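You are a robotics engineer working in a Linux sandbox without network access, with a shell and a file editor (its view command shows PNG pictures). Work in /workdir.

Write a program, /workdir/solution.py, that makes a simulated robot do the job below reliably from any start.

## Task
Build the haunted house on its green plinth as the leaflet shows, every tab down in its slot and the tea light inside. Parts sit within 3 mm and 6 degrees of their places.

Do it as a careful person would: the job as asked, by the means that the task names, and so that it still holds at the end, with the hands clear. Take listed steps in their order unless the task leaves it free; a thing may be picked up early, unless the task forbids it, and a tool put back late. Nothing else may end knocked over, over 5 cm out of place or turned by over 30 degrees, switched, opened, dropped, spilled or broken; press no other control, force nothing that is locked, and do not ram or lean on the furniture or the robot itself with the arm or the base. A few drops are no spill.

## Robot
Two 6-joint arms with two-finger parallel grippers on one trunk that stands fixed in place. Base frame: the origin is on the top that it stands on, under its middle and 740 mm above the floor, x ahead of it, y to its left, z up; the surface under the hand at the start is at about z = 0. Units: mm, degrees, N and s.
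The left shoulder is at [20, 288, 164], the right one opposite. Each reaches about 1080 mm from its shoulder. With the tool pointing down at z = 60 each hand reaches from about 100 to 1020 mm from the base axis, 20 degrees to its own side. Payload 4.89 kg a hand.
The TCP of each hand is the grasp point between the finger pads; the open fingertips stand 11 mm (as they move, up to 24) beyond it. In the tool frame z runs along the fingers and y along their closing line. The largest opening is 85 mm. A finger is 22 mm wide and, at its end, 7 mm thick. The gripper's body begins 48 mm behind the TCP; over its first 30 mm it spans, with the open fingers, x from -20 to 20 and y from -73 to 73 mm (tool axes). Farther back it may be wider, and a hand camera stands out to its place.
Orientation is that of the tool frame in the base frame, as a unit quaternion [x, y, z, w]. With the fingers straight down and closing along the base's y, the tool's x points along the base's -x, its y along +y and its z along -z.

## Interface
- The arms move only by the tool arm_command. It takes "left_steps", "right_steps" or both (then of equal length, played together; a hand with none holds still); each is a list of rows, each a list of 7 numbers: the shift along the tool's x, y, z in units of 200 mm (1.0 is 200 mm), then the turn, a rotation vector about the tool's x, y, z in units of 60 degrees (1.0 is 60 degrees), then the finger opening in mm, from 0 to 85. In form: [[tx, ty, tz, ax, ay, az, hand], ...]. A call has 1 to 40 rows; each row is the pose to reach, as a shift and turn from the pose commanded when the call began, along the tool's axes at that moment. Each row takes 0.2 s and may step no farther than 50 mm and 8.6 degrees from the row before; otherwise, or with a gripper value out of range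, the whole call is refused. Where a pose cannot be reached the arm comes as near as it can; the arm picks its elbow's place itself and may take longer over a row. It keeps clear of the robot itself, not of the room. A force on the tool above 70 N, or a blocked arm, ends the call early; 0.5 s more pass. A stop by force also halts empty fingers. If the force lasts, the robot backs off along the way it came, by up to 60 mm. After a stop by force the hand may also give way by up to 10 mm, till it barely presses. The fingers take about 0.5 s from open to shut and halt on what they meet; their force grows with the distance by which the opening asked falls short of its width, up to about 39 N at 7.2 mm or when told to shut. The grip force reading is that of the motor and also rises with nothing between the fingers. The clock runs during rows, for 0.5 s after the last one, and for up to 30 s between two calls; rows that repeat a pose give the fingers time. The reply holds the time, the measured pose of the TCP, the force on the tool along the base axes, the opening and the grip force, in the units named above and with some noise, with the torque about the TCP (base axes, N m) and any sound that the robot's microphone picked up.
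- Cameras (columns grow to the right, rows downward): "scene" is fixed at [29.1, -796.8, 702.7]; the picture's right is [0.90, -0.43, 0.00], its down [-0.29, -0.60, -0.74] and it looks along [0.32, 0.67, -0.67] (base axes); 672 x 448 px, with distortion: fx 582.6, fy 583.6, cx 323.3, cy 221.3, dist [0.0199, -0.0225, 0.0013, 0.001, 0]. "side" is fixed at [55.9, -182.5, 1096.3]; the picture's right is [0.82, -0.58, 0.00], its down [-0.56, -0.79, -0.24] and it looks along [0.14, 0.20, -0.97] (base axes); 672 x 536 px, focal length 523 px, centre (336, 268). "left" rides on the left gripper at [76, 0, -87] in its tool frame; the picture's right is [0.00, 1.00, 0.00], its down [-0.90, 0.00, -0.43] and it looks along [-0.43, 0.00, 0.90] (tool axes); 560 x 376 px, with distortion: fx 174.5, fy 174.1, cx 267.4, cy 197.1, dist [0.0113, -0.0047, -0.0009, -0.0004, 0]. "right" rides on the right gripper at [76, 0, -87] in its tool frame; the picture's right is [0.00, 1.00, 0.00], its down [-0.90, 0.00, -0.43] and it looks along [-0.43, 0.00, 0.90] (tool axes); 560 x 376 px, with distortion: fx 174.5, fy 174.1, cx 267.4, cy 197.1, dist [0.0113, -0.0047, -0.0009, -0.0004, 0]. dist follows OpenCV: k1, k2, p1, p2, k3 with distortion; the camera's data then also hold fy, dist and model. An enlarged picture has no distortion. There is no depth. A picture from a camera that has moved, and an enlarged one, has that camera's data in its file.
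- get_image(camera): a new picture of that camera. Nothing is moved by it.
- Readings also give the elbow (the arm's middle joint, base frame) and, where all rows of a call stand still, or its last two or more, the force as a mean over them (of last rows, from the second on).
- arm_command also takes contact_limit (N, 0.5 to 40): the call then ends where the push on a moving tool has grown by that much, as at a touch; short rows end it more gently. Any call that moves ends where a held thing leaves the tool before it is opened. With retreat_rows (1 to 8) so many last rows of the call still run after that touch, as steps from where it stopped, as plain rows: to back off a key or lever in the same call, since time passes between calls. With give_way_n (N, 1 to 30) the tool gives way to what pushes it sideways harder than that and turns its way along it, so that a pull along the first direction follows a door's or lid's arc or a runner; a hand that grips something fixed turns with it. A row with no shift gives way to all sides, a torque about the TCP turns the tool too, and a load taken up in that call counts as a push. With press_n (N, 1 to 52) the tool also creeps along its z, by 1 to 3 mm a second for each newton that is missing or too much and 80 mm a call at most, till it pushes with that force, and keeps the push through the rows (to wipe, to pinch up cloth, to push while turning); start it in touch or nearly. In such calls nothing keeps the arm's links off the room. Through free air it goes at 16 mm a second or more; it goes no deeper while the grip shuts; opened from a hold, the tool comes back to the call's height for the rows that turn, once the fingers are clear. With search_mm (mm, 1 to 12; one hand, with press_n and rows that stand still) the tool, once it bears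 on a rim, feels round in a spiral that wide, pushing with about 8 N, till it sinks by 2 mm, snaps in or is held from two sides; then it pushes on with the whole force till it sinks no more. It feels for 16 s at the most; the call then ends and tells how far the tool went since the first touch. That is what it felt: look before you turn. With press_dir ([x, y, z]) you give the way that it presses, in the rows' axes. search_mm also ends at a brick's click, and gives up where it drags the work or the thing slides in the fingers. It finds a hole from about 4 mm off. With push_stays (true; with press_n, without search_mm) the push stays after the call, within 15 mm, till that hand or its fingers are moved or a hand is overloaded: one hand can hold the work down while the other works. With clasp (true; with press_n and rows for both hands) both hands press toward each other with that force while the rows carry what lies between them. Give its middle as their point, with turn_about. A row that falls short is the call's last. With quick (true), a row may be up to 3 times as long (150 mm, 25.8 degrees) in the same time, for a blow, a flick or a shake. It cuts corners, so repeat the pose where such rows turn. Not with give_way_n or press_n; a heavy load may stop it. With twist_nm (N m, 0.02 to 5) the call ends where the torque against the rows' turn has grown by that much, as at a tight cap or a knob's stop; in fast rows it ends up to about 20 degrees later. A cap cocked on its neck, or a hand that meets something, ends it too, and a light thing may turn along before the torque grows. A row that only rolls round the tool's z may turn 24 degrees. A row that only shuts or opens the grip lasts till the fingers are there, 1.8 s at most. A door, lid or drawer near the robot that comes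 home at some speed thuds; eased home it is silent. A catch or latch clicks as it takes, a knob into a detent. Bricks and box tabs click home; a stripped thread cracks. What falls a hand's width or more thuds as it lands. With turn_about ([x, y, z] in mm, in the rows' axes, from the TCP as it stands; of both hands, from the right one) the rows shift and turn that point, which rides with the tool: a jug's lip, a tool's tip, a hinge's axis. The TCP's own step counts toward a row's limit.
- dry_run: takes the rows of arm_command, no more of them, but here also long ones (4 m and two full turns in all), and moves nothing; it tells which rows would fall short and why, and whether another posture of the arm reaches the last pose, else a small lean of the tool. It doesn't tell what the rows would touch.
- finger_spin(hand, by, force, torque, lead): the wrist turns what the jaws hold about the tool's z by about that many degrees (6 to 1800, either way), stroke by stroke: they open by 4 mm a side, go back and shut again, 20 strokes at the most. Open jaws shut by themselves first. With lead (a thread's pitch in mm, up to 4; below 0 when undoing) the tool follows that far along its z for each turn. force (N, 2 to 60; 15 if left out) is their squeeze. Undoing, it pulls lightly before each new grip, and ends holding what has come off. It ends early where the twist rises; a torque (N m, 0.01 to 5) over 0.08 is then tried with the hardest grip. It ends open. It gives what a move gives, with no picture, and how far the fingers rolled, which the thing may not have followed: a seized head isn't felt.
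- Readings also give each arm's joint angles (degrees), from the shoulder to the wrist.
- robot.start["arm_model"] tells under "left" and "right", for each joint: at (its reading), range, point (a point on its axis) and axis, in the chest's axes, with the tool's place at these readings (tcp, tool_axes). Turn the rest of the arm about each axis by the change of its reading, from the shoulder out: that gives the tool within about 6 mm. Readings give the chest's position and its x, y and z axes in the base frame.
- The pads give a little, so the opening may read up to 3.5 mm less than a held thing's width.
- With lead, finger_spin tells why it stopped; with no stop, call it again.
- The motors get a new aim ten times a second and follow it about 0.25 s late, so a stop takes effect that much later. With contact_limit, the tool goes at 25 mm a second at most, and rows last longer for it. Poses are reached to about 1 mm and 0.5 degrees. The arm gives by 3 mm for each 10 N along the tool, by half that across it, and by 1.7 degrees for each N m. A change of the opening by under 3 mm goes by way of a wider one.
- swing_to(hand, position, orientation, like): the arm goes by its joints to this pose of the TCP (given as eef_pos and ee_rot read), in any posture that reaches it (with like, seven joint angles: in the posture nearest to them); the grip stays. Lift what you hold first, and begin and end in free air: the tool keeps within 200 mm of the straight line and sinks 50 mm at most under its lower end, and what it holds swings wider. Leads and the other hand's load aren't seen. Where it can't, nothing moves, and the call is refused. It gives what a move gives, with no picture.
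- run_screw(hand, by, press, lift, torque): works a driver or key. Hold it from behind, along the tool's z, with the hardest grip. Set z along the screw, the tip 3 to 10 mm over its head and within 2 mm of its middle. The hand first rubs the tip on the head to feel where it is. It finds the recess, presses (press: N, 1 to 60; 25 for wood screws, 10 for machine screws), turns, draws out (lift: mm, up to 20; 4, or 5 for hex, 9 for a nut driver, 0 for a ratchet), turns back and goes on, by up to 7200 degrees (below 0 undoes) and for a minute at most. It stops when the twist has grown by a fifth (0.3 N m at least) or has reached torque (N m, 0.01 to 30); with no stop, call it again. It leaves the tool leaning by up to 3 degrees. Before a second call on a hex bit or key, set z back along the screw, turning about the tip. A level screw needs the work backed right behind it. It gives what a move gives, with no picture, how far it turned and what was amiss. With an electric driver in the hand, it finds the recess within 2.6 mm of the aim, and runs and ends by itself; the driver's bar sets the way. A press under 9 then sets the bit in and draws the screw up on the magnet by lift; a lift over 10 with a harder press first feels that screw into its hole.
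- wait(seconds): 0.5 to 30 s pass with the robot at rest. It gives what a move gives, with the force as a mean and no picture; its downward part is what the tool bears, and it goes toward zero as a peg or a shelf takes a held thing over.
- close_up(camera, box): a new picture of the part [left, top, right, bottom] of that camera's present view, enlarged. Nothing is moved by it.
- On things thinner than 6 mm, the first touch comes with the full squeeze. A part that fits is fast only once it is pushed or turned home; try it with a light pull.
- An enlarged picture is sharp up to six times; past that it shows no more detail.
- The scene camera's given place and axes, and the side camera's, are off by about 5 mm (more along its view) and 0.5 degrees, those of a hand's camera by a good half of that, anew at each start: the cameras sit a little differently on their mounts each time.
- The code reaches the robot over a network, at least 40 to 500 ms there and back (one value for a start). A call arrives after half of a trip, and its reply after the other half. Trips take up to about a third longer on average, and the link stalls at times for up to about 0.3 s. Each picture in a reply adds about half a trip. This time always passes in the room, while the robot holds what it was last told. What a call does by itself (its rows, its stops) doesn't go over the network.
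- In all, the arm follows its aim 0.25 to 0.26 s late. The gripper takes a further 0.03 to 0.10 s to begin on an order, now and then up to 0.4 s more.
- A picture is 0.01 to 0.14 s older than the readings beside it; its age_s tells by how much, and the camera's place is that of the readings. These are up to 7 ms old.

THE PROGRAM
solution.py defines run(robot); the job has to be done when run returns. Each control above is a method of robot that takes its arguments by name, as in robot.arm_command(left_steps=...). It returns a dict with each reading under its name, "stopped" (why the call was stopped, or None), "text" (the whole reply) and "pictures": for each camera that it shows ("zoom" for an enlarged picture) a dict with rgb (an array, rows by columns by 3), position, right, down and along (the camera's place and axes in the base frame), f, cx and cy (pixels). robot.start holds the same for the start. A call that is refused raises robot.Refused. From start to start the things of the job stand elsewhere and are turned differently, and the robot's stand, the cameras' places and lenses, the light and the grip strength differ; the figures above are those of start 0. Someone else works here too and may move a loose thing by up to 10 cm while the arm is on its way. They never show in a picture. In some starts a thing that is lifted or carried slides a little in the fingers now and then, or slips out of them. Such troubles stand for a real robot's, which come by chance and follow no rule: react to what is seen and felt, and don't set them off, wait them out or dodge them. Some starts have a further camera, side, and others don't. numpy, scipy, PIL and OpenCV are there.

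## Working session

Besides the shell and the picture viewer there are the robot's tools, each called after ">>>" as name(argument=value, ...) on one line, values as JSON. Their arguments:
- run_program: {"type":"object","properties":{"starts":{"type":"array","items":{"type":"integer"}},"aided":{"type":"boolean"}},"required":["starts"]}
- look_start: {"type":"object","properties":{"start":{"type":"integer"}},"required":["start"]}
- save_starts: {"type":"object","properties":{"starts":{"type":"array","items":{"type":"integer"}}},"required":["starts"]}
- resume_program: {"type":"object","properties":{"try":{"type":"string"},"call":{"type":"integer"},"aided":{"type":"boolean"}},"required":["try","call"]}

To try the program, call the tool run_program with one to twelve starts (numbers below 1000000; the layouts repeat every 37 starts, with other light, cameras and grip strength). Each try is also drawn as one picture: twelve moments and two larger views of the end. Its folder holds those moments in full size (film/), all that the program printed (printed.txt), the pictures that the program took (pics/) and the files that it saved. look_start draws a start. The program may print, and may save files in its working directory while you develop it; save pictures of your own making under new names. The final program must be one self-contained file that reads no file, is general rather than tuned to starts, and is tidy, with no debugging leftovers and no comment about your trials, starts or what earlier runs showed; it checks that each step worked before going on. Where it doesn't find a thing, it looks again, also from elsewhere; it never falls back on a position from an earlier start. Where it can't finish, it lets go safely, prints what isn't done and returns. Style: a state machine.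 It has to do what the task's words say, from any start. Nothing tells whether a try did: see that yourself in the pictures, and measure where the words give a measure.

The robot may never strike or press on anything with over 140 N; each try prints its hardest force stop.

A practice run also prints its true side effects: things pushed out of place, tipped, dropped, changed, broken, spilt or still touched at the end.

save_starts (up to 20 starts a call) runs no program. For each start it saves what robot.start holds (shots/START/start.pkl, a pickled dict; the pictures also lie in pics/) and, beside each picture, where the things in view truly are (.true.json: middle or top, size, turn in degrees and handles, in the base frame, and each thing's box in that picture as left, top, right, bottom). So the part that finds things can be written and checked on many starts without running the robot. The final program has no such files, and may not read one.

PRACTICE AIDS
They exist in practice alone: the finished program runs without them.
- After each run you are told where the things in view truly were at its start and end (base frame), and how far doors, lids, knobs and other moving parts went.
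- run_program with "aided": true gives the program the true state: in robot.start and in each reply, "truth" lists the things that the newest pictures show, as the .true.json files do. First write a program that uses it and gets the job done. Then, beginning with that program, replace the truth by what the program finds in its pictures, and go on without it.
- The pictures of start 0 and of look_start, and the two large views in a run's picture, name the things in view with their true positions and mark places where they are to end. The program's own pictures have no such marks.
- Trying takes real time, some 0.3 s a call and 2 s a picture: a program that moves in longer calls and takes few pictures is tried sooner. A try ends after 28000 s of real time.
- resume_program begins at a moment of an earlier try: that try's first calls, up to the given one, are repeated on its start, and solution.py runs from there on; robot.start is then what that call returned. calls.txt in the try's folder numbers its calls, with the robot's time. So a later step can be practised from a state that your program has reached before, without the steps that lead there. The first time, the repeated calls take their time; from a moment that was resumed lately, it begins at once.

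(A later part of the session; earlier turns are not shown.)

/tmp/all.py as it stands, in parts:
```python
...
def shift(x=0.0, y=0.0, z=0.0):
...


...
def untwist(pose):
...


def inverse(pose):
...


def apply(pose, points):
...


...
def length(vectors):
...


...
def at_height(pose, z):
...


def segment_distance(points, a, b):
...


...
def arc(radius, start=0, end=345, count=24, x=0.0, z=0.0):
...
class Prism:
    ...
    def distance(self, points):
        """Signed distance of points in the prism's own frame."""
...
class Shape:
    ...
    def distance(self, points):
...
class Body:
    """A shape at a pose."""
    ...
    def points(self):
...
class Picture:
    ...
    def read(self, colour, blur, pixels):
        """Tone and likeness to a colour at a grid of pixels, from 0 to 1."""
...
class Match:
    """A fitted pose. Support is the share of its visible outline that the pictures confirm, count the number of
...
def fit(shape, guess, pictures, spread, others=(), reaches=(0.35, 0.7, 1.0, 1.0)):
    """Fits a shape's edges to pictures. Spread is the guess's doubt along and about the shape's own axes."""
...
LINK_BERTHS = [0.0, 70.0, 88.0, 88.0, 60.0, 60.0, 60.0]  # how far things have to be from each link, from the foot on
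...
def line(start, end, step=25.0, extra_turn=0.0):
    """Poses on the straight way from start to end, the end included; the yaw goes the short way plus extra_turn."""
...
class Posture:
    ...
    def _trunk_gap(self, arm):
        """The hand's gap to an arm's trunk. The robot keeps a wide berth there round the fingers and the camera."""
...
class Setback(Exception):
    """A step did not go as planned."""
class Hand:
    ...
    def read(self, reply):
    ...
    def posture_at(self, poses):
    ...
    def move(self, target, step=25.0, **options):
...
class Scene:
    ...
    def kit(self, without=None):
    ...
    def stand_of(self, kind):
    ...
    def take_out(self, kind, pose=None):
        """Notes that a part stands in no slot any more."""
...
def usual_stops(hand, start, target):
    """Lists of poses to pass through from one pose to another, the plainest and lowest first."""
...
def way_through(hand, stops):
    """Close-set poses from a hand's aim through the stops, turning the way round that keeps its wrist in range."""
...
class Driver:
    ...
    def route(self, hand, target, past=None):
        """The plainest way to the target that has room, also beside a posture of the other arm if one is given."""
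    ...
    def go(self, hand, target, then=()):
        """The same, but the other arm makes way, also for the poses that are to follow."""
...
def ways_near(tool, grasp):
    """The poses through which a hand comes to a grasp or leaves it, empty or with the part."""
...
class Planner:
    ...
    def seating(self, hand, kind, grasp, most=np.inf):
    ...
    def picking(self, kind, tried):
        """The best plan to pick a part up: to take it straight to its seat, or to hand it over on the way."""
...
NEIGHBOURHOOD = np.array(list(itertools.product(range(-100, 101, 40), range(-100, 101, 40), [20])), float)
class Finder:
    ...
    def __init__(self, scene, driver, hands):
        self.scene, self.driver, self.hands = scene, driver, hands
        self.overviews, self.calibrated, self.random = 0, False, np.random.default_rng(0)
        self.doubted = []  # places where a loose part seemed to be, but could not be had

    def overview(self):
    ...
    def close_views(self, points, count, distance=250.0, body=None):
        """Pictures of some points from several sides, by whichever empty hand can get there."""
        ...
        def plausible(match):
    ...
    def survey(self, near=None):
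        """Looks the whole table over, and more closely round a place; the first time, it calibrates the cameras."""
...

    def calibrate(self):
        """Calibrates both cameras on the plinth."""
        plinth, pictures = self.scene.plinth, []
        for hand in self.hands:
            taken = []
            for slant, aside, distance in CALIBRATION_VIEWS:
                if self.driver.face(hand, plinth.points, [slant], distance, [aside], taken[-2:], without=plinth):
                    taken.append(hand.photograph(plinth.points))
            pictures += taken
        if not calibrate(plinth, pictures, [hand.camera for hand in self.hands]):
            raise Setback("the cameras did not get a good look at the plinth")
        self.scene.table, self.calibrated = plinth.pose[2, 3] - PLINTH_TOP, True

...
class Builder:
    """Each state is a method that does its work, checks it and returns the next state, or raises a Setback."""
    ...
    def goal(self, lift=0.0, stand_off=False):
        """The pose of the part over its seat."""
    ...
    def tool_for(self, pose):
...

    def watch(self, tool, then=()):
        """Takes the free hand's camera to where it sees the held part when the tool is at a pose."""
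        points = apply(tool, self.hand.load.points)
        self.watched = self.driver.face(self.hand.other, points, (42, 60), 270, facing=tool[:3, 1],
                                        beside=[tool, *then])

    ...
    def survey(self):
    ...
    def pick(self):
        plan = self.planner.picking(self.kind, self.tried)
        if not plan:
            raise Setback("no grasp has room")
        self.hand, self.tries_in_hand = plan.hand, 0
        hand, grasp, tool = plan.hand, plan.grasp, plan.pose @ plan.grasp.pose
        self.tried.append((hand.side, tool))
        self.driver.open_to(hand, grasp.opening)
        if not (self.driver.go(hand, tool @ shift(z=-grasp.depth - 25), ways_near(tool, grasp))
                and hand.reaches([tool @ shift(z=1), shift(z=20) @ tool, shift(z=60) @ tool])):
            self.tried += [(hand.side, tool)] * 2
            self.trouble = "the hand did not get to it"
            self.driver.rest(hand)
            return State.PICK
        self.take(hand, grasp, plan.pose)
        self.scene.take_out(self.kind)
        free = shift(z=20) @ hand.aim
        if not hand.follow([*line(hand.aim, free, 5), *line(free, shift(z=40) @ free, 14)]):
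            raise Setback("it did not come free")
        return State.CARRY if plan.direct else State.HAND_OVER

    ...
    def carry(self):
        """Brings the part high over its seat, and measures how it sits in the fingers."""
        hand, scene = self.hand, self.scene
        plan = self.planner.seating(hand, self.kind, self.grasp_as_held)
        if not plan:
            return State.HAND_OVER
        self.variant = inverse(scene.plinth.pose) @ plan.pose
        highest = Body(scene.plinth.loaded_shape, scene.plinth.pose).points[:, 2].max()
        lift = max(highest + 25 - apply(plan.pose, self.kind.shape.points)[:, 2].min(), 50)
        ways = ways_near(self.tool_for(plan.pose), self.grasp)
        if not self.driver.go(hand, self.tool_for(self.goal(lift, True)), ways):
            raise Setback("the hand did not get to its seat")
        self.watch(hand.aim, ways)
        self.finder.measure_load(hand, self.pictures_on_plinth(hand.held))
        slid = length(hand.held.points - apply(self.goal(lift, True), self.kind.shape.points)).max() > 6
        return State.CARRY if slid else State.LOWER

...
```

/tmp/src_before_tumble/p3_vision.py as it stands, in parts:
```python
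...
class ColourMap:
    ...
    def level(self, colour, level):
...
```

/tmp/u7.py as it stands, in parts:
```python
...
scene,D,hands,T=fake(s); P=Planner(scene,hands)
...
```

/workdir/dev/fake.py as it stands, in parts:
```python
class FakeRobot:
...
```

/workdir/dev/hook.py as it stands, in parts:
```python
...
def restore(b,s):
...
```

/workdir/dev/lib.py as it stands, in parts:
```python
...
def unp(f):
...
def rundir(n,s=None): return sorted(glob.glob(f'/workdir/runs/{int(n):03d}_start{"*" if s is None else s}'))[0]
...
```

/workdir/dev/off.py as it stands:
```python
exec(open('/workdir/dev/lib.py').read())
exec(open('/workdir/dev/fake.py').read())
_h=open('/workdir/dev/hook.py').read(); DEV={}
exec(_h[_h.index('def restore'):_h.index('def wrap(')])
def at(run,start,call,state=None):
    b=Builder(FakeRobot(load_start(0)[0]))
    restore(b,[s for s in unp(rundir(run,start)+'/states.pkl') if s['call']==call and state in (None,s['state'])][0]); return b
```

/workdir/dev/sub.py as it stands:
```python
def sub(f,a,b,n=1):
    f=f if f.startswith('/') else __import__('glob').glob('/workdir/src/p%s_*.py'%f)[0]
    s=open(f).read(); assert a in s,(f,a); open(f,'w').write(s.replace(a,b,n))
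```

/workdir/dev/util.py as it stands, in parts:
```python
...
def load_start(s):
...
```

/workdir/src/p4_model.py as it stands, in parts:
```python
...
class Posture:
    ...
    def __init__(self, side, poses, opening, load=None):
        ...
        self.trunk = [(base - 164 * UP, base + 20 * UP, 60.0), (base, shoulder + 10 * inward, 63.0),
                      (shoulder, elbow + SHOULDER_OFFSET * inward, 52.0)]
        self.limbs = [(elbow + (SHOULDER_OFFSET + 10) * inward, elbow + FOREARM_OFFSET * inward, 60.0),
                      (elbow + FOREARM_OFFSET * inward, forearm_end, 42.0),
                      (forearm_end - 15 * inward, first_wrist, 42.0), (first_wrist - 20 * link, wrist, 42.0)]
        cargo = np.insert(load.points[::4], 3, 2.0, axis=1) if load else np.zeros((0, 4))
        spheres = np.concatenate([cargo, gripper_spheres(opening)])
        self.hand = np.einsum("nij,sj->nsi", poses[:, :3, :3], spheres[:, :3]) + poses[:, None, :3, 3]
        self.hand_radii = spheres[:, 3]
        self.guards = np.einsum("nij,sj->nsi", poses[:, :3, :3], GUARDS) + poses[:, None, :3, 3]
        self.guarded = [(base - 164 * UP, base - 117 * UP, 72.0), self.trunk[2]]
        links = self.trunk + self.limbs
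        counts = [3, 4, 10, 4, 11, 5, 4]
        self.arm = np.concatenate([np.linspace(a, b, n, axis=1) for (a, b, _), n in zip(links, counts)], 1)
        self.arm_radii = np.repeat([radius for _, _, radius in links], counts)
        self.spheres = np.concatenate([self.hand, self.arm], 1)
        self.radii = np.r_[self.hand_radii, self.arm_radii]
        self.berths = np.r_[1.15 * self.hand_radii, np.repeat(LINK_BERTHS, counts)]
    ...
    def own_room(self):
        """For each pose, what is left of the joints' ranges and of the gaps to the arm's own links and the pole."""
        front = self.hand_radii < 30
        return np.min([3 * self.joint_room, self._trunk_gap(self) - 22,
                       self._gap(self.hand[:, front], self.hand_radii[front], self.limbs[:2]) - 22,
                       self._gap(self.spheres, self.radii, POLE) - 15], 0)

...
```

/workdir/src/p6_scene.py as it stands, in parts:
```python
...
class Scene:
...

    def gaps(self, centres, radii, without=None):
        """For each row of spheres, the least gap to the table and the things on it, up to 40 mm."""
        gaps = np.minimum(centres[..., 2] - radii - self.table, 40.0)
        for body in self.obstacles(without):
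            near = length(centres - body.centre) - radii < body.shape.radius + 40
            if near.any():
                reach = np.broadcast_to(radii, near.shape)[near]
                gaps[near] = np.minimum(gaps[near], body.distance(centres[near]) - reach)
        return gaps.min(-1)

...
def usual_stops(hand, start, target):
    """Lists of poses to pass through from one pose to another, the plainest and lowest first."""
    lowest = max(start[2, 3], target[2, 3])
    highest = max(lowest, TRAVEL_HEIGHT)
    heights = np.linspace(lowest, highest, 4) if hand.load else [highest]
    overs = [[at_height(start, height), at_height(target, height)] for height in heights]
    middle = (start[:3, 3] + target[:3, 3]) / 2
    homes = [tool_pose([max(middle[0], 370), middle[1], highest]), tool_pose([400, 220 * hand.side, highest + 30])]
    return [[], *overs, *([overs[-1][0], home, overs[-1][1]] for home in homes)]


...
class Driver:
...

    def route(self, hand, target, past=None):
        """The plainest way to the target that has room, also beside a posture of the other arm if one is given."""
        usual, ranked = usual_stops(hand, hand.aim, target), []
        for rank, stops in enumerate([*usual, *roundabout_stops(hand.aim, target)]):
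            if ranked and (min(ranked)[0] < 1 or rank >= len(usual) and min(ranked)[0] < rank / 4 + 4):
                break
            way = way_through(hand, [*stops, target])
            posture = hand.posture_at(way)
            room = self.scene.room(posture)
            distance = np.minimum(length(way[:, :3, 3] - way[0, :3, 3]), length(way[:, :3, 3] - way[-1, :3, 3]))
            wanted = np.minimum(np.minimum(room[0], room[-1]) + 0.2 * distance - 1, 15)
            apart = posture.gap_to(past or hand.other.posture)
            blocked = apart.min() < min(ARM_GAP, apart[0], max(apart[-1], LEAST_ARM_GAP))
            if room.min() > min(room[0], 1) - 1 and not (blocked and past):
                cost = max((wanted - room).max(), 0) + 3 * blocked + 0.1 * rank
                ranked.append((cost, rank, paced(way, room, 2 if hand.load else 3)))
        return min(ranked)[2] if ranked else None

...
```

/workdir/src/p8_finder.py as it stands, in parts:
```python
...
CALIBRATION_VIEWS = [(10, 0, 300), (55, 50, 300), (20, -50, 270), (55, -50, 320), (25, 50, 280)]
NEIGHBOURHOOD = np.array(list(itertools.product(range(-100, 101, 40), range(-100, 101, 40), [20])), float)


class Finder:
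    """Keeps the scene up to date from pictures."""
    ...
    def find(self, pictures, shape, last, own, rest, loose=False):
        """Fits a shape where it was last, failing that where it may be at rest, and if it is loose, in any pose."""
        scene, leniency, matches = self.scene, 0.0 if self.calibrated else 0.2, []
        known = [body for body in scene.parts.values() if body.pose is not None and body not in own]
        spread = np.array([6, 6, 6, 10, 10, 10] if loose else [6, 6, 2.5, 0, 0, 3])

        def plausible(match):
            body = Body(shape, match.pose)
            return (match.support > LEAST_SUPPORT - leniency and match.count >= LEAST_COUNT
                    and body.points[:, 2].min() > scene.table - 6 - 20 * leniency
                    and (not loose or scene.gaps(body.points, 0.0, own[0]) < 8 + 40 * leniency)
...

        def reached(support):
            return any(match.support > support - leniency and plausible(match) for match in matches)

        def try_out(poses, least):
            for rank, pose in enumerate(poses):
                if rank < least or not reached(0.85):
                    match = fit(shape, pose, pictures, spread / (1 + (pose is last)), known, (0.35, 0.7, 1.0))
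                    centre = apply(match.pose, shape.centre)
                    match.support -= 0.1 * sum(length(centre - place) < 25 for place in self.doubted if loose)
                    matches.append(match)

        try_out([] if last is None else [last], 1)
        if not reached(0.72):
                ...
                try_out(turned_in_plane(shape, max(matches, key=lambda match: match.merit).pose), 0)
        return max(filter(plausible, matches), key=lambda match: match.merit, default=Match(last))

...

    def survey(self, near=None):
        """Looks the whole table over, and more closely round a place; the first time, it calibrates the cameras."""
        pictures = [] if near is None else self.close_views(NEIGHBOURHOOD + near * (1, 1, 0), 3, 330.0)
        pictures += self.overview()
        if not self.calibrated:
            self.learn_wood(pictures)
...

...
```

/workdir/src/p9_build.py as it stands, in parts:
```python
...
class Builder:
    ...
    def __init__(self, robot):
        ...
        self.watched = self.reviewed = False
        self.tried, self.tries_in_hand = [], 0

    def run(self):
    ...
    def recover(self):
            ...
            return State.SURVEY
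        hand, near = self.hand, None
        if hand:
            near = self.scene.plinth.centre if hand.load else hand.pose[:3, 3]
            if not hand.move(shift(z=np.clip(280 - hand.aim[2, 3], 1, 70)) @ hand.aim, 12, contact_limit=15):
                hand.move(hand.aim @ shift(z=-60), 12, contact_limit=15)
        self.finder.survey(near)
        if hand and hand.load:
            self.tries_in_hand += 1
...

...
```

```bash
cd /workdir; cp -r src /tmp/src_ctx_a; cat > /tmp/ed.py <<'E'
exec(open('dev/sub.py').read())
# load keeps the same berth from the links as things on the table
sub('4','''        self.hand_radii = spheres[:, 3]
''','''        self.hand_radii, self.cargo = spheres[:, 3], self.hand[:, :len(cargo)]
''')
sub('4','''        front = self.hand_radii < 30
        return np.min([3 * self.joint_room, self._trunk_gap(self) - 22,
''','''        front = self.hand_radii < 30
        carried = segment_distance(self.cargo, *(end[:, None] for end in self.trunk[2][:2])).min(1, initial=np.inf)
        return np.min([3 * self.joint_room, self._trunk_gap(self) - 22, carried - LINK_BERTHS[2] - 5,
''')
# lower ways
sub('6','''    heights = np.linspace(lowest, highest, 4) if hand.load else [highest]
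''','''    heights = [*np.arange(lowest, highest - 15, 30.0)] * bool(hand.load) + [highest]
''')
sub('6','''    def gaps(self, centres, radii, without=None):''','''    def flatten_cloths(self, body):
        """Takes the heaps of cloth by a body to be lower than thought so far; says whether there are any."""
        near = [cloth for cloth in self.cloths if cloth.pose is not None and cloth.distance(body.points).min() < 60]
        for cloth in near:
            cloth.pose = shift(z=-30) @ cloth.pose
        return bool(near)

    def restore_cloths(self):
        for cloth in self.cloths:
            if cloth.pose is not None:
                cloth.pose = at_height(cloth.pose, 0.0)

    def gaps(self, centres, radii, without=None):''')
# finder
sub('8','''        spread = np.array([6, 6, 6, 10, 10, 10] if loose else [6, 6, 2.5, 0, 0, 3])
''','''        solid = [*scene.kit(own[0]), scene.leaflet] if loose else known
        spread = np.array([6, 6, 6, 10, 10, 10] if loose else [6, 6, 2.5, 0, 0, 3])
''')
sub('8','''        def reached(support):
            return any(match.support > support - leniency and plausible(match) for match in matches)

        def try_out(poses, least):
            for rank, pose in enumerate(poses):
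                if rank < least or not reached(0.85):
                    match = fit(shape, pose, pictures, spread / (1 + (pose is last)), known, (0.35, 0.7, 1.0))
                    centre = apply(match.pose, shape.centre)
                    match.support -= 0.1 * sum(length(centre - place) < 25 for place in self.doubted if loose)
                    matches.append(match)
''','''        def doubt(match):
            return 0.1 * loose * sum(length(apply(match.pose, shape.centre) - place) < 25 for place in self.doubted)

        def reached(support):
            return any(match.support - doubt(match) > support - leniency and plausible(match) for match in matches)

        def try_out(poses, least):
            for rank, pose in enumerate(poses):
                if rank < least or not reached(0.85):
                    matches.append(fit(shape, pose, pictures, spread / (1 + (pose is last)), solid, (0.35, 0.7, 1.0)))
''')
sub('8','''key=lambda match: match.merit, default=Match(last))''','''key=lambda match: match.merit - 2 * doubt(match), default=Match(last))''')
sub('8','''    def survey(self, near=None):
        """Looks the whole table over, and more closely round a place; the first time, it calibrates the cameras."""
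        pictures = [] if near is None else self.close_views(NEIGHBOURHOOD + near * (1, 1, 0), 3, 330.0)
''','''    def survey(self, places=()):
        """Looks the whole table over, and more closely round some places; the first time, it calibrates the cameras."""
        pictures = [view for place in places for view in self.close_views(NEIGHBOURHOOD + place * (1, 1, 0), 3, 330.0)]
''')
sub('8','''NEIGHBOURHOOD = np.array(list(itertools.product(range(-100, 101, 40), range(-100, 101, 40), [20])), float)
''','''NEIGHBOURHOOD = np.array(list(itertools.product(range(-100, 101, 40), range(-100, 101, 40), [20])), float)
SEARCH_PLACES = np.array([(x, y, 0) for x in (170, 380, 590) for y in (-520, -300, -100, 100, 300, 520)
                          if x < 500 or abs(y) > 200], float)
''')
sub('9','''        self.tried, self.tries_in_hand = [], 0
''','''        self.tried, self.tries_in_hand, self.unsearched = [], 0, []
''')
sub('9','''        hand, near = self.hand, None
        if hand:
            near = self.scene.plinth.centre if hand.load else hand.pose[:3, 3]
            if not hand.move(shift(z=np.clip(280 - hand.aim[2, 3], 1, 70)) @ hand.aim, 12, contact_limit=15):
                hand.move(hand.aim @ shift(z=-60), 12, contact_limit=15)
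        self.finder.survey(near)
''','''        hand, places = self.hand, []
        if hand:
            places.append(self.scene.plinth.centre if hand.load else hand.pose[:3, 3])
            if not hand.move(shift(z=np.clip(280 - hand.aim[2, 3], 1, 70)) @ hand.aim, 12, contact_limit=15):
                hand.move(hand.aim @ shift(z=-60), 12, contact_limit=15)
        if self.kind and not (hand and hand.load) and not self.scene.stand_of(self.kind):
            places += self.search_further(places)
        self.finder.survey(places)
''')
E
python3 /tmp/ed.py; cat /tmp/t7.py; cat /tmp/u7.py; cat dev/fake.py
```

```text
exec(open('/workdir/dev/lib.py').read())
exec(open('/workdir/dev/fake.py').read())
for s in map(int,sys.argv[1:]):
    try: scene,D,hands,T=fake(s)
    except KeyError as e: print(s,'missing',e); continue
    P=Planner(scene,hands); out=[]; t=time.time()
    for k in STEPS:
        p=P.picking(k,[])
        if not p: out.append(k.name[:5]+':NONE')
        else: out.append('%s:%s%s w%d l%d c%.1f'%(k.name[:5],p.hand.name[0],'' if p.direct else '*HAND*',p.grasp.width,40*lean_cost(p.pose@p.grasp.pose),p.cost))
        scene.take_out(k,scene.seat(k)); scene.plinth.seats[k]=k.seat
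    print(s,round(time.time()-t),'|'.join(out),flush=True)
exec(open('/workdir/dev/lib.py').read())
exec(open('/workdir/dev/fake.py').read())
s=int(sys.argv[1]); rnd=np.random.default_rng(s)
scene,D,hands,T=fake(s); P=Planner(scene,hands)
for k in STEPS:
    rests=list(k.rests()); b=scene.parts[k]; scene.take_out(k)
    for r in ([3] if k.tab else [3,5] if k is TEA_LIGHT else [3,7]):
        for _ in range(500):
            pose=shift(rnd.uniform(180,400),rnd.uniform(-400,400),-2)@turn(z=rnd.uniform(0,360))@rests[r]
            pts=apply(pose,k.shape.points)
            if min(o.distance(pts).min() for o in scene.obstacles(b))>1: break
        b.pose=pose; t=time.time(); p=P.picking(k,[]); dt=time.time()-t
        if not p: print(k.name,r,'NONE',b.centre.round(),'%.0fs'%dt,flush=True); continue
        tool=p.pose@p.grasp.pose
        o='%s %d at %s %s %s cost %.1f gc %.1f w%d lean %d tcp %s room %.1f %.0fs'%(k.name,r,b.centre.round(),p.hand.name,'direct' if p.direct else 'HAND',p.cost,p.grasp.cost,p.grasp.width,40*lean_cost(tool),p.grasp.pose[:3,3].round(),scene.room(Posture(p.hand.side,tool,p.grasp.width),b)[0],dt)
        if not p.direct:
            t=time.time(); h=P.handover(p.hand,k,p.grasp); o+=' || w%d d%d along %s gap %.0f at %s leans %d %d cost %.1f %.0fs'%(h.grasp.width,h.grasp.depth,h.grasp.pose[:3,2].round(1),gripper_gap(p.grasp,h.grasp),Body(k.shape,h.pose).centre.round(),180-tilt_of(h.pose@p.grasp.pose),180-tilt_of(h.pose@h.grasp.pose),h.cost,time.time()-t)
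        print(o,flush=True)
    scene.take_out(k,scene.seat(k)); scene.plinth.seats[k]=k.seat
class FakeRobot:
    def __init__(s,start): s.start=start
def fake(s):
    d,T=load_start(s); r=FakeRobot(d)
    L,R=Hand(r,'left',1),Hand(r,'right',-1); L.other,R.other=R,L
    scene=Scene(); P=lambda n,z: shift(*T[n]['centre'][:2],z)@turn(z=T[n]['yaw'])
    scene.put_stand(scene.plinth,P('house plinth',24))
    for st,n,alt in zip(scene.stands[1:],('wall holder','figure holder'),((BACK_GABLE,'back gable'),(TREE,'bare tree'))):
        scene.put_stand(st,P(n,16) if n in T else P(alt[1],16)@inverse(st.seats[alt[0]]))
    scene.parts[ROOF].pose=P('house roof',T['house roof']['centre'][2]+15.2); scene.parts[TEA_LIGHT].pose=P('battery tea light',T['battery tea light']['centre'][2]-18)
    Lf=T.get('haunted house leaflet',dict(centre=[600,0],yaw=-90)); scene.leaflet.pose=shift(*Lf['centre'][:2])@turn(z=Lf['yaw']+90)@shift(-95.5); scene.wall.pose=shift(scene.leaflet.pose[0,3])
    for c,n in zip(scene.cloths,('purple t-shirt','orange t-shirt')):
        if n in T: c.pose=shift(*T[n]['centre'][:2])
    return scene,Driver(scene),(L,R),T
```

```bash
cd /workdir; cat > /tmp/ed.py <<'E'
exec(open('dev/sub.py').read())
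sub('9','''        self.tried, self.tries_in_hand, self.unsearched = [], 0, []
''','''        self.tried, self.tries_in_hand = [], 0
''')
sub('9','''            places += self.search_further(places)
''','''            places = self.finder.widen_search(self.part, places)
''')
sub('8','''        self.doubted = []  # places where a loose part seemed to be, but could not be had
''','''        self.searched, self.doubted = [], []  # where the next part was looked for, and where it could not be had
''')
sub('8','''    def calibrate(self):
''','''    def widen_search(self, body, places):
        """Where to look for a loose part that could not be had: at these places, and each time at one further off."""
        if body.pose is not None:
            self.doubted.append(body.centre)
        if self.searched or not places:
            distances = cdist(SEARCH_PLACES[:, :2], np.array(self.searched or [self.scene.plinth.centre])[:, :2])
            places = [*places, SEARCH_PLACES[np.argmin(distances[:, 0] + 1000 * (distances < 110).sum(1))]]
        self.searched += places
        return places

    def calibrate(self):
''')
sub('9','''        plan = self.planner.picking(self.kind, self.tried)
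        if not plan:
            raise Setback("no grasp has room")
''','''        while not (plan := self.planner.picking(self.kind, self.tried)):
            if not self.scene.flatten_cloths(self.part):
                raise Setback("no grasp has room")
''')
sub('9','''        self.scene.take_out(self.kind)
        free =''','''        self.scene.take_out(self.kind)
        self.scene.restore_cloths()
        self.finder.searched, self.finder.doubted = [], []
        free =''')
sub('9','''    def watch(self, tool, then=()):''','''    def waiting_pose(self):
        """A low pose near its seat at which the held part has room to spare, and from which it can come in level."""
        hand, choices = self.hand, []
        asides = np.array([shift(), *(shift(*place) for radius in (20, 40) for place in arc(radius, 0, 315, 8))])
        for lift in range(50, 200, 30):
            over = self.tool_for(self.goal(lift, True))
            for aside in asides:
                room = self.scene.room(hand.posture_at(np.array([aside @ over, *line(aside @ over, over, 10)])))
                if room.min() >= min(room[-1], 8):
                    choices.append((lift / 15 + length(aside[:3, 3]) / 30 - min(room[0], 20), aside @ over))
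        return min(choices, key=lambda choice: choice[0])[1] @ hand.load.pose

    def watch(self, tool, then=()):''')
sub('9','''        """Brings the part high over its seat, and measures how it sits in the fingers."""''','''        """Brings the part near its seat, and measures how it sits in the fingers."""''')
sub('9','''        highest = Body(scene.plinth.loaded_shape, scene.plinth.pose).points[:, 2].max()
        lift = max(highest + 25 - apply(plan.pose, self.kind.shape.points)[:, 2].min(), 50)
        ways = ways_near(self.tool_for(plan.pose), self.grasp)
        if not self.driver.go(hand, self.tool_for(self.goal(lift, True)), ways):
''','''        waiting, ways = self.waiting_pose(), ways_near(self.tool_for(plan.pose), self.grasp)
        if not self.driver.go(hand, self.tool_for(waiting), ways):
''')
sub('9','''apply(self.goal(lift, True), self.kind.shape.points)).max() > 6''','''apply(waiting, self.kind.shape.points)).max() > 6''')
E
python3 /tmp/ed.py; head -30 dev/lib.py; cat > /tmp/y2.py <<'E'
exec(open('/workdir/dev/off.py').read())
for a in sys.argv[1:]:
    run,start=map(int,a.split(':'))
    for s in unp(rundir(run,start)+'/states.pkl'):
        if s['state']!='carry': continue
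        b=Builder(FakeRobot(load_start(0)[0])); restore(b,s); hand,sc=b.hand,b.scene
        plan=b.planner.seating(hand,b.kind,b.grasp_as_held); b.variant=inverse(sc.plinth.pose)@plan.pose
        t=time.time(); w=b.waiting_pose(); t1=time.time()-t
        way=b.driver.route(hand,b.tool_for(w)); t2=time.time()-t-t1
        if way is None: print(a,b.kind.name,'NO WAY'); continue
        low=np.array([apply(p,hand.load.points)[:,2].min() for p in way]); r=sc.room(hand.posture_at(way))
        print(a,'%-16s'%b.kind.name,hand.name[0],'wait',untwist(inverse(sc.plinth.pose@shift(*b.variant[:3,3]))@w)[:3].round(),'room %.0f/%.0f/%.0f'%(r[0],r.min(),r[-1]),'bottom max %.0f mean %.0f'%(low.max(),low.mean()),len(way),'%.1f %.1f'%(t1,t2),flush=True)
E
export OMP_NUM_THREADS=1; python3 /tmp/y2.py 27:12 25:56 25:38
```

```text
import glob,sys,pickle,time
sys.path.insert(0,'/workdir/dev')
exec(compile(''.join(open(p).read() for p in sorted(glob.glob('/workdir/src/p*.py'))),'/tmp/all.py','exec'))
open('/tmp/all.py','w').write(''.join(open(p).read() for p in sorted(glob.glob('/workdir/src/p*.py'))))
from util import load_start,grid,save
np.set_printoptions(precision=2,suppress=True,linewidth=170)
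def tcp(r,n):
    T=shift(*r[n+'_eef_pos']); T[:3,:3]=Rotation.from_quat(r[n+'_ee_rot']).as_matrix(); return T
def draw(pic,bodies,others=(),gamma=.7):
    im=(255*(pic.rgb/255)**gamma).astype(np.uint8).copy()
    for b in bodies:
        s=Sight(pic,b,[o for o in others if o is not b])
        if len(s.pixels)<1: continue
        off,w=s.measure(.8)
        for u,o,ww in zip(s.pixels,s.outline,w):
            cv2.circle(im,(int(u[0]*16),int(u[1]*16)),14,((0,255,255) if ww>.3 else (255,0,0)) if o else (255,255,0),-1,cv2.LINE_AA,4)
    return im
def rectify(pic,T,ar,br,res,step=10,gamma=.6):
    A,B=np.meshgrid(np.arange(*ar,res),np.arange(br[1],br[0],-res))
    im=sample(pic.rgb,pic.project(apply(T,np.stack([A,0*A,B],-1))))
    im=np.clip((im/255.)**gamma*255,0,255).astype(np.uint8)
    for x in range(int(np.ceil(ar[0]/step))*step,int(ar[1])+1,step):
        u=int(round((x-ar[0])/res))
        if u<im.shape[1]: im[::3,u]=(0,255,255); cv2.putText(im,str(x),(u+1,10),0,.35,(255,255,255))
    for y in range(int(np.ceil(br[0]/step))*step,int(br[1])+1,step):
        v=int(round((br[1]-y)/res))
        if v<im.shape[0]: im[v,::3]=(0,255,255); cv2.putText(im,str(y),(0,v-1),0,.35,(255,255,255))
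    return im
def loadlog(f):
    log=pickle.load(open(f,'rb')); cams={'left':Camera(CAMERA_MOUNT),'right':Camera(CAMERA_MOUNT)}
27:12 tea light        l wait [ 0. -0. 50.] room 30/30/40 bottom max 74 mean 67 13 0.3 0.0
27:12 back gable       l wait [-0.  0. 50.] room 29/24/24 bottom max 153 mean 138 31 0.3 0.3
27:12 left side wall   l wait [ -3. -26.  50.] room 22/22/25 bottom max 153 mean 131 22 0.3 0.8
27:12 right side wall  r wait [ -3. -26.  50.] room 36/25/25 bottom max 152 mean 134 27 0.3 0.3
27:12 door gable       l wait [ -3. -26.  50.] room 40/25/25 bottom max 182 mean 161 37 0.3 0.8
27:12 door gable       l wait [ -3. -26.  50.] room 40/19/25 bottom max 143 mean 98 5 0.3 0.3
27:12 roof             r wait [-0.  0. 50.] room 3/2/33 bottom max 162 mean 89 43 0.3 5.2
27:12 roof             r wait [ 0.  0. 50.] room 37/23/33 bottom max 163 mean 150 34 0.3 0.2
27:12 roof             r wait [-0.  0. 50.] room 40/33/33 bottom max 154 mean 144 2 0.3 0.0
27:12 ghost            r wait [28. -3. 50.] room 33/17/35 bottom max 124 mean 121 73 0.3 0.4
25:56 tea light        l wait [-0.  0. 50.] room 8/8/40 bottom max 104 mean 99 30 0.3 2.6Traceback (most recent call last):
  File "/tmp/y2.py", line 7, in <module>
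    plan=b.planner.seating(hand,b.kind,b.grasp_as_held); b.variant=inverse(sc.plinth.pose)@plan.pose
                                                                   ~~~~~~~~~~~~~~~~~~~~~~~^~~~~~~~~~
ValueError: matmul: Input operand 1 does not have enough dimensions (has 0, gufunc core with signature (n?,k),(k,m?)->(n?,m?) requires 1)
```

```bash
cd /workdir; cat > /tmp/ed.py <<'E'
exec(open('dev/sub.py').read())
sub('6','''    heights = [*np.arange(lowest, highest - 15, 30.0)] * bool(hand.load) + [highest]
''','''    heights = np.linspace(lowest, highest, 4) if hand.load else [highest]
''')
sub('6','''    def route(self, hand, target, past=None):''','''    def low_stops(self, hand, target):
        """Poses over the straight way to a target, each only as high as the things under it need."""
        way, lifts = way_through(hand, [target]), np.arange(0, 200, 15)
        room = np.array([self.scene.room(hand.posture_at(shift(z=lift) @ way)) for lift in lifts])
        needed = lifts[np.argmax(np.minimum(room, 22) - lifts[:, None] / 100, 0)]
        apart = np.abs(np.subtract.outer(range(len(way)), range(len(way))))
        sloped = (needed - 20 * np.maximum(apart - 1, 0)).max(1)
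        return [shift(z=lift) @ pose for lift, pose in zip(sloped, way)][::2]

    def route(self, hand, target, past=None):''')
sub('6','''        usual, ranked = usual_stops(hand, hand.aim, target), []
''','''        usual, ranked = usual_stops(hand, hand.aim, target), []
        if hand.load:
            usual.insert(1, self.low_stops(hand, target))
''')
E
python3 /tmp/ed.py; sed -i 's/; b.variant=inverse(sc.plinth.pose)@plan.pose/\n        if not plan: print(a,b.kind.name,"NO PLAN"); continue\n        b.variant=inverse(sc.plinth.pose)@plan.pose/' /tmp/y2.py; export OMP_NUM_THREADS=1; python3 /tmp/y2.py 27:12 25:56 25:38
```

```text
27:12 tea light        l wait [ 0. -0. 50.] room 30/30/40 bottom max 74 mean 67 13 0.3 0.2
27:12 back gable       l wait [-0.  0. 50.] room 29/24/24 bottom max 152 mean 109 34 0.3 0.5
27:12 left side wall   l wait [ -3. -26.  50.] room 22/22/25 bottom max 151 mean 108 25 0.4 1.1
27:12 right side wall  r wait [ -3. -26.  50.] room 36/20/25 bottom max 151 mean 100 31 0.3 0.5
27:12 door gable       l wait [ -3. -26.  50.] room 40/25/25 bottom max 166 mean 104 39 0.3 1.3
27:12 door gable       l wait [ -3. -26.  50.] room 40/19/25 bottom max 143 mean 98 5 0.3 0.6
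27:12 roof             r wait [-0.  0. 50.] room 3/2/33 bottom max 162 mean 89 43 0.3 8.0
27:12 roof             r wait [ 0.  0. 50.] room 37/24/33 bottom max 165 mean 123 38 0.4 0.9
27:12 roof             r wait [-0.  0. 50.] room 40/33/33 bottom max 154 mean 144 2 0.4 0.1
27:12 ghost            r wait [28. -3. 50.] room 33/24/35 bottom max 139 mean 87 81 0.4 1.5
25:56 tea light        l wait [-0.  0. 50.] room 8/8/40 bottom max 126 mean 93 38 0.3 1.4
25:56 back gable NO PLAN
25:56 back gable NO PLAN
25:56 back gable NO PLAN
25:56 back gable NO PLAN
25:56 back gable       l wait [ 0.  0. 50.] room 31/17/24 bottom max 143 mean 90 32 0.3 1.4
25:56 left side wall   l wait [  2. -26.  50.] room 6/6/25 bottom max 137 mean 86 42 0.4 1.4
25:56 right side wall  l wait [  2. -26.  50.] room 28/24/25 bottom max 64 mean 59 32 0.4 0.4
25:56 door gable       l wait [  2. -26.  50.] room 40/25/25 bottom max 63 mean 62 12 0.4 0.2
25:56 roof             r wait [ 0. -0. 50.] room 40/29/33 bottom max 176 mean 131 19 0.3 0.9
25:56 ghost            r wait [ 24. -13.  50.] room 8/8/31 bottom max 259 mean 141 67 0.4 1.4
25:56 tree             r wait [ 24. -13.  50.] room 28/25/33 bottom max 197 mean 113 59 0.4 1.1
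25:56 fence            l wait [  2. -20.  50.] room 37/25/25 bottom max 63 mean 62 42 0.4 0.4
25:56 gravestone       l wait [ 0.  0. 50.] room 38/21/23 bottom max 152 mean 100 35 0.4 0.5
25:38 tea light        l wait [-0.  0. 50.] room 40/38/40 bottom max 75 mean 67 8 0.3 0.1
25:38 back gable       l wait [ 0.  0. 50.] room 28/24/24 bottom max 168 mean 108 37 0.3 0.6
25:38 left side wall   l wait [-14. -20.  50.] room 34/21/21 bottom max 122 mean 91 22 0.3 0.9
25:38 right side wall  r wait [  1. -26.  50.] room 40/20/25 bottom max 167 mean 108 32 0.3 0.4
25:38 door gable       l wait [  1. -26.  50.] room 40/25/25 bottom max 167 mean 111 36 0.3 1.0
25:38 roof             r wait [ 0. -0. 50.] room 35/26/33 bottom max 137 mean 108 18 0.3 0.3
25:38 ghost            r wait [28.  1. 50.] room 33/24/35 bottom max 138 mean 85 78 0.3 2.1
25:38 tree             r wait [28.  1. 50.] room 40/30/35 bottom max 122 mean 81 31 0.3 0.5
25:38 fence            l wait [-13. -15.  50.] room 38/28/32 bottom max 63 mean 62 22 0.4 0.2
25:38 gravestone       r wait [ 0.  0. 50.] room 28/23/23 bottom max 65 mean 62 68 0.4 2.6
```

```bash
cd /workdir; awk '/LOCATE BACK GABLE/{f=1} /CHECK BACK GABLE/{f=0} f' runs/025_start56/log.txt | grep -v "fit plinth" | cut -c1-190 | head -50
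```

```text
  366 c123 LOCATE BACK GABLE
  376 c127     fit back gable [37, 38] sup 0.99/0.88 n223 at [340.9 170.7   2.4] yaw 155.5 tilt 89.8 d [-0.4 -1.   0.2 -0.3  0.2 -1.2]
  376 c127 PICK BACK GABLE
  376 c127   handover right direct cost 0.3 w5 o23 d45 tcp [-0.   0.  94.4] along [ 0.  0. -1.] at [310. 105. 187.] lean 67 0.4s
  376 c127   picking left indirect cost 9.8 w36 o54 d7 tcp [ -0.  -20.6 -16.5] along [0.   0.71 0.71] at [334. 156.  23.] lean 45 1.9s
  389 c131     fit back gable [39] sup 0.99/0.93 n113 at [340.4 171.    2.5] yaw -24.8 tilt 90.0 d [-0.6 -0.1  0.1 -0.2  0.4 -0.1]
  398 c138      shut left 35.9 F [-1.6 -2.1  3.7] [ 0.4 -0.3  0.6]
  400 c139 HAND_OVER BACK GABLE
  412 c144     fit back gable [40, 41] sup 0.98/0.81 n198 at [337.4 164.7  73.6] yaw 65.5 tilt 135.4 d [ 0.5 -0.4  0.4  0.3 -0.2 -0.2]
  412 c144   handover right direct cost 0.3 w5 o23 d45 tcp [-0.   0.  94.4] along [ 0.  0. -1.] at [310. 105. 187.] lean 67 0.2s
  446 c153     fit back gable [42, 43] sup 1.00/0.87 n213 at [359.4 192.3 158. ] yaw -121.3 tilt 112.5 d [-0.1 -0.2  0.  -0.3 -0.2 -0. ]
  446 c154     fit back gable [44] sup 0.99/0.86 n116 at [353.1 181.6 149.9] yaw 150.4 tilt 67.6 d [ 0.6  0.1  0.   0.  -0.5 -0.1]
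  451 c156       ! arm_command {'contact_limit': 5} stopped in row 4 (right hand): the force on the tool changed by as much as was asked; the commanded pose now lies on the row's line, as fa
  451 c156       short right [  0.12  -0.26 -36.27   0.1    0.11  -0.22] [292.3  75.  200.2] [-0.4  0.3 -0.4]
  454 c158   SETBACK the fingers did not get hold of it
  454 c158 RECOVER BACK GABLE
  488 c173     find plinth 45-50 sup 0.90/0.71 n2212 at [207.   15.2  28.2] yaw 84.0 tilt 0.0 moved 0.5 11.0s
  488 c173 CARRY BACK GABLE
  488 c173 HAND_OVER BACK GABLE
  502 c176     fit back gable [51, 52] sup 0.99/0.79 n193 at [428.9 230.3 315.5] yaw -120.5 tilt 172.7 d [ 1.4  0.3  0.4  0.1 -7.2  0. ]
  502 c176   handover right direct cost 0.3 w5 o23 d45 tcp [-0.   0.  94.4] along [ 0.  0. -1.] at [309. 104. 184.] lean 71 0.4s
  518 c182     fit back gable [53, 54] sup 0.99/0.89 n213 at [359.9 193.6 161.1] yaw -122.8 tilt 108.9 d [-0.3 -0.1  0.5 -0.   0.   0.2]
  518 c183     fit back gable [55] sup 0.99/0.89 n116 at [353.5 182.4 153.5] yaw 149.9 tilt 71.4 d [ 0.4 -0.1  0.4 -0.1 -0.1  0. ]
  524 c185       ! arm_command {'contact_limit': 5} stopped in row 8 (right hand): the force on the tool changed by as much as was asked; the commanded pose now lies on the row's line, as fa
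  524 c185       short right [-0.32  0.83 -4.68 -0.15 -0.04 -0.01] [305.5  99.8 186.5] [-0.1 -1.5  0.8]
  527 c187   SETBACK the fingers did not get hold of it
  527 c187 RECOVER BACK GABLE
  564 c202     find plinth 56-61 sup 0.85/0.66 n1988 at [207.   15.4  28.4] yaw 84.1 tilt 0.0 moved 0.3 7.3s
  564 c202 CARRY BACK GABLE
  564 c202 HAND_OVER BACK GABLE
  575 c205     fit back gable [62, 63] sup 0.91/0.78 n203 at [359.5 194.3 231.7] yaw -122.2 tilt 110.9 d [ 0.2  0.   0.2 -0.  -2.   0.1]
  575 c205   handover right direct cost 0.3 w5 o23 d45 tcp [-0.   0.  94.4] along [ 0.  0. -1.] at [309. 104. 183.] lean 72 0.3s
  582 c209     fit back gable [64, 65] sup 0.96/0.82 n213 at [360.8 194.7 162.8] yaw -121.0 tilt 108.0 d [-0.2 -0.   0.2  0.  -0.1  0. ]
  582 c210     fit back gable [66] sup 0.99/0.84 n107 at [354.2 183.2 154. ] yaw 150.3 tilt 72.5 d [ 0.5  0.6  0.2 -0.  -0.2 -0.3]
  587 c212       ! arm_command {'contact_limit': 5} stopped in row 4 (right hand): the force on the tool changed by as much as was asked; the commanded pose now lies on the row's line, as fa
  587 c212       short right [  0.39  -0.11 -37.96   0.12   0.01  -0.2 ] [290.2  72.1 194.3] [0.7 0.2 0.2]
  590 c214   SETBACK the fingers did not get hold of it
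  590 c214 RECOVER BACK GABLE
  623 c229     find plinth 67-72 sup 0.93/0.70 n2029 at [206.8  15.3  28.3] yaw 84.1 tilt 0.0 moved 0.3 8.2s
  623 c229 PUT_DOWN BACK GABLE
  640 c233       ! arm_command {} None heard: thud
  642 c234 RECOVER BACK GABLE
  693 c258     find plinth 73-81 sup 0.88/0.69 n2455 at [206.7  15.   28.2] yaw 84.1 tilt 0.0 moved 0.3 11.2s
  693 c258     find holder 73-81 sup 0.82/0.57 n1899 at [238.7 279.   65.2] yaw -95.0 tilt 0.0 moved 0.1 7.7s
  693 c258     find holder 73-81 sup 0.92/0.67 n2594 at [ 223.2 -280.5   52.3] yaw -89.9 tilt 0.0 moved 0.5 9.8s
  693 c258     find back gable 73-81 sup 0.99/0.75 n1004 at [372.7  15.9   2.7] yaw -29.0 tilt 90.1 moved 87.9 16.4s
  693 c258     find roof 73-81 sup 0.91/0.76 n883 at [ 125.5 -186.2   51.4] yaw -106.3 tilt 9.3 moved 1.2 4.2s
  693 c258 LOCATE BACK GABLE
  730 c263     fit back gable [82, 83] sup 1.00/0.79 n224 at [397.2  60.3   2.7] yaw -28.9 tilt 90.2 d [-0.  -0.1  0.3  0.1  0.  -0.1]
  730 c263 PICK BACK GABLE
```

```bash
cd /workdir; grep -H -A1 "contact_limit.*force on the tool changed" runs/02[0-9]*/log.txt | grep short | cut -c6-190; grep -n -E "SETBACK|heard: thud" runs/025_start56/log.txt | cut -c1-150; grep "^15[4-6] " runs/025_start56/calls.txt; grep -c . runs/025_start56/calls.txt; diff <(sed -n '/def take(self/,/def align/p' runs/025_start56/solution.py) <(sed -n '/def take(self/,/def align/p' src/p9_build.py)
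```

```text
025_start56/log.txt-  451 c156       short right [  0.12  -0.26 -36.27   0.1    0.11  -0.22] [292.3  75.  200.2] [-0.4  0.3 -0.4]
025_start56/log.txt-  524 c185       short right [-0.32  0.83 -4.68 -0.15 -0.04 -0.01] [305.5  99.8 186.5] [-0.1 -1.5  0.8]
025_start56/log.txt-  587 c212       short right [  0.39  -0.11 -37.96   0.12   0.01  -0.2 ] [290.2  72.1 194.3] [0.7 0.2 0.2]
025_start56/log.txt-  776 c287       short right [-0.65 -0.8  -4.86 -0.1  -0.16 -0.05] [416.8 -27.1 148.9] [-0.3 -0.2  1.3]
025_start56/log.txt-  780 c290       short left [-31.25  -0.65  37.58   0.03  -0.58  -0.18] [370.   51.5  92.6] [ 0.6  0.3 -0.9]
025_start56/log.txt-  936 c351       short right [-0.05  0.72 -3.42 -0.2  -0.01  0.06] [400.   26.4 192.4] [-0.1  0.   0.3]
026_start48/log.txt-  865 c367       short left [ -0.87   0.17 -46.73  -0.04  -0.03  -0.3 ] [420.3  26.2 156.8] [0.  0.4 0.1]
026_start48/log.txt-  925 c390       short left [  0.1   -0.55 -47.4   -0.06  -0.03   0.22] [419.   25.1 157.4] [ 0.  -0.2 -0.7]
026_start48/log.txt-  982 c413       short left [ -0.98   0.23 -45.56   0.     0.14   0.07] [419.2  26.6 155.2] [-1.1  0.6 -0.7]
026_start48/log.txt- 1031 c431       short left [ 0.38 -0.4  -1.86 -0.01 -0.   -0.  ] [399.2 219.1  65. ] [0.7 0.  0. ]
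026_start48/log.txt- 1192 c498       short right [  1.63   0.54 -45.76   0.05   0.01   0.21] [420.9  27.3 155.1] [-0.4  1.1  0.9]
026_start48/log.txt- 1260 c523       short right [  0.71  -0.16 -45.04  -0.24  -0.21   0.01] [421.5  26.5 154.4] [ 1.2  0.5 -0.3]
026_start48/log.txt- 1335 c547       short right [ -3.14  -0.89 -47.16   0.    -0.02   0.08] [422.3  25.5 155.2] [ 0.9 -0.1  1. ]
026_start48/log.txt- 1390 c567       short right [-0.62  0.3  -8.5   0.01  0.    0.  ] [ 403.8 -289.5   70.4] [ 0.7 -0.9  1. ]
026_start48/log.txt- 1607 c648       short left [ -0.41   0.12 -46.75   0.06  -0.18  -0.05] [420.4  25.9 154.3] [0.1 0.1 0.2]
026_start57/log.txt- 1136 c426       short left [-1.31 -2.5  -8.58  0.23 -0.04  0.53] [402.5 279.5 102.6] [-0.5 -0.6  2.6]
026_start57/log.txt- 1941 c675       short left [ 0.05 -1.48 -7.03  0.27  0.18  0.32] [401.9 218.5  99.3] [0.  0.  1.1]
29:  184 c53       ! arm_command {} stopped in row 13 (right hand): the held thing left the tool; the commanded pose is now the measured one heard: th
35:  216 c66   SETBACK the fingers did not get hold of it
81:  454 c158   SETBACK the fingers did not get hold of it
92:  527 c187   SETBACK the fingers did not get hold of it
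103:  590 c214   SETBACK the fingers did not get hold of it
107:  640 c233       ! arm_command {} None heard: thud
130:  778 c289   SETBACK the fingers did not get hold of it
144:  869 c323   SETBACK the fingers did not get hold of it
155:  940 c353   SETBACK the fingers did not get hold of it
154 447.3 s close_up
155 448.6 s arm_command
156 450.8 s arm_command
739
```

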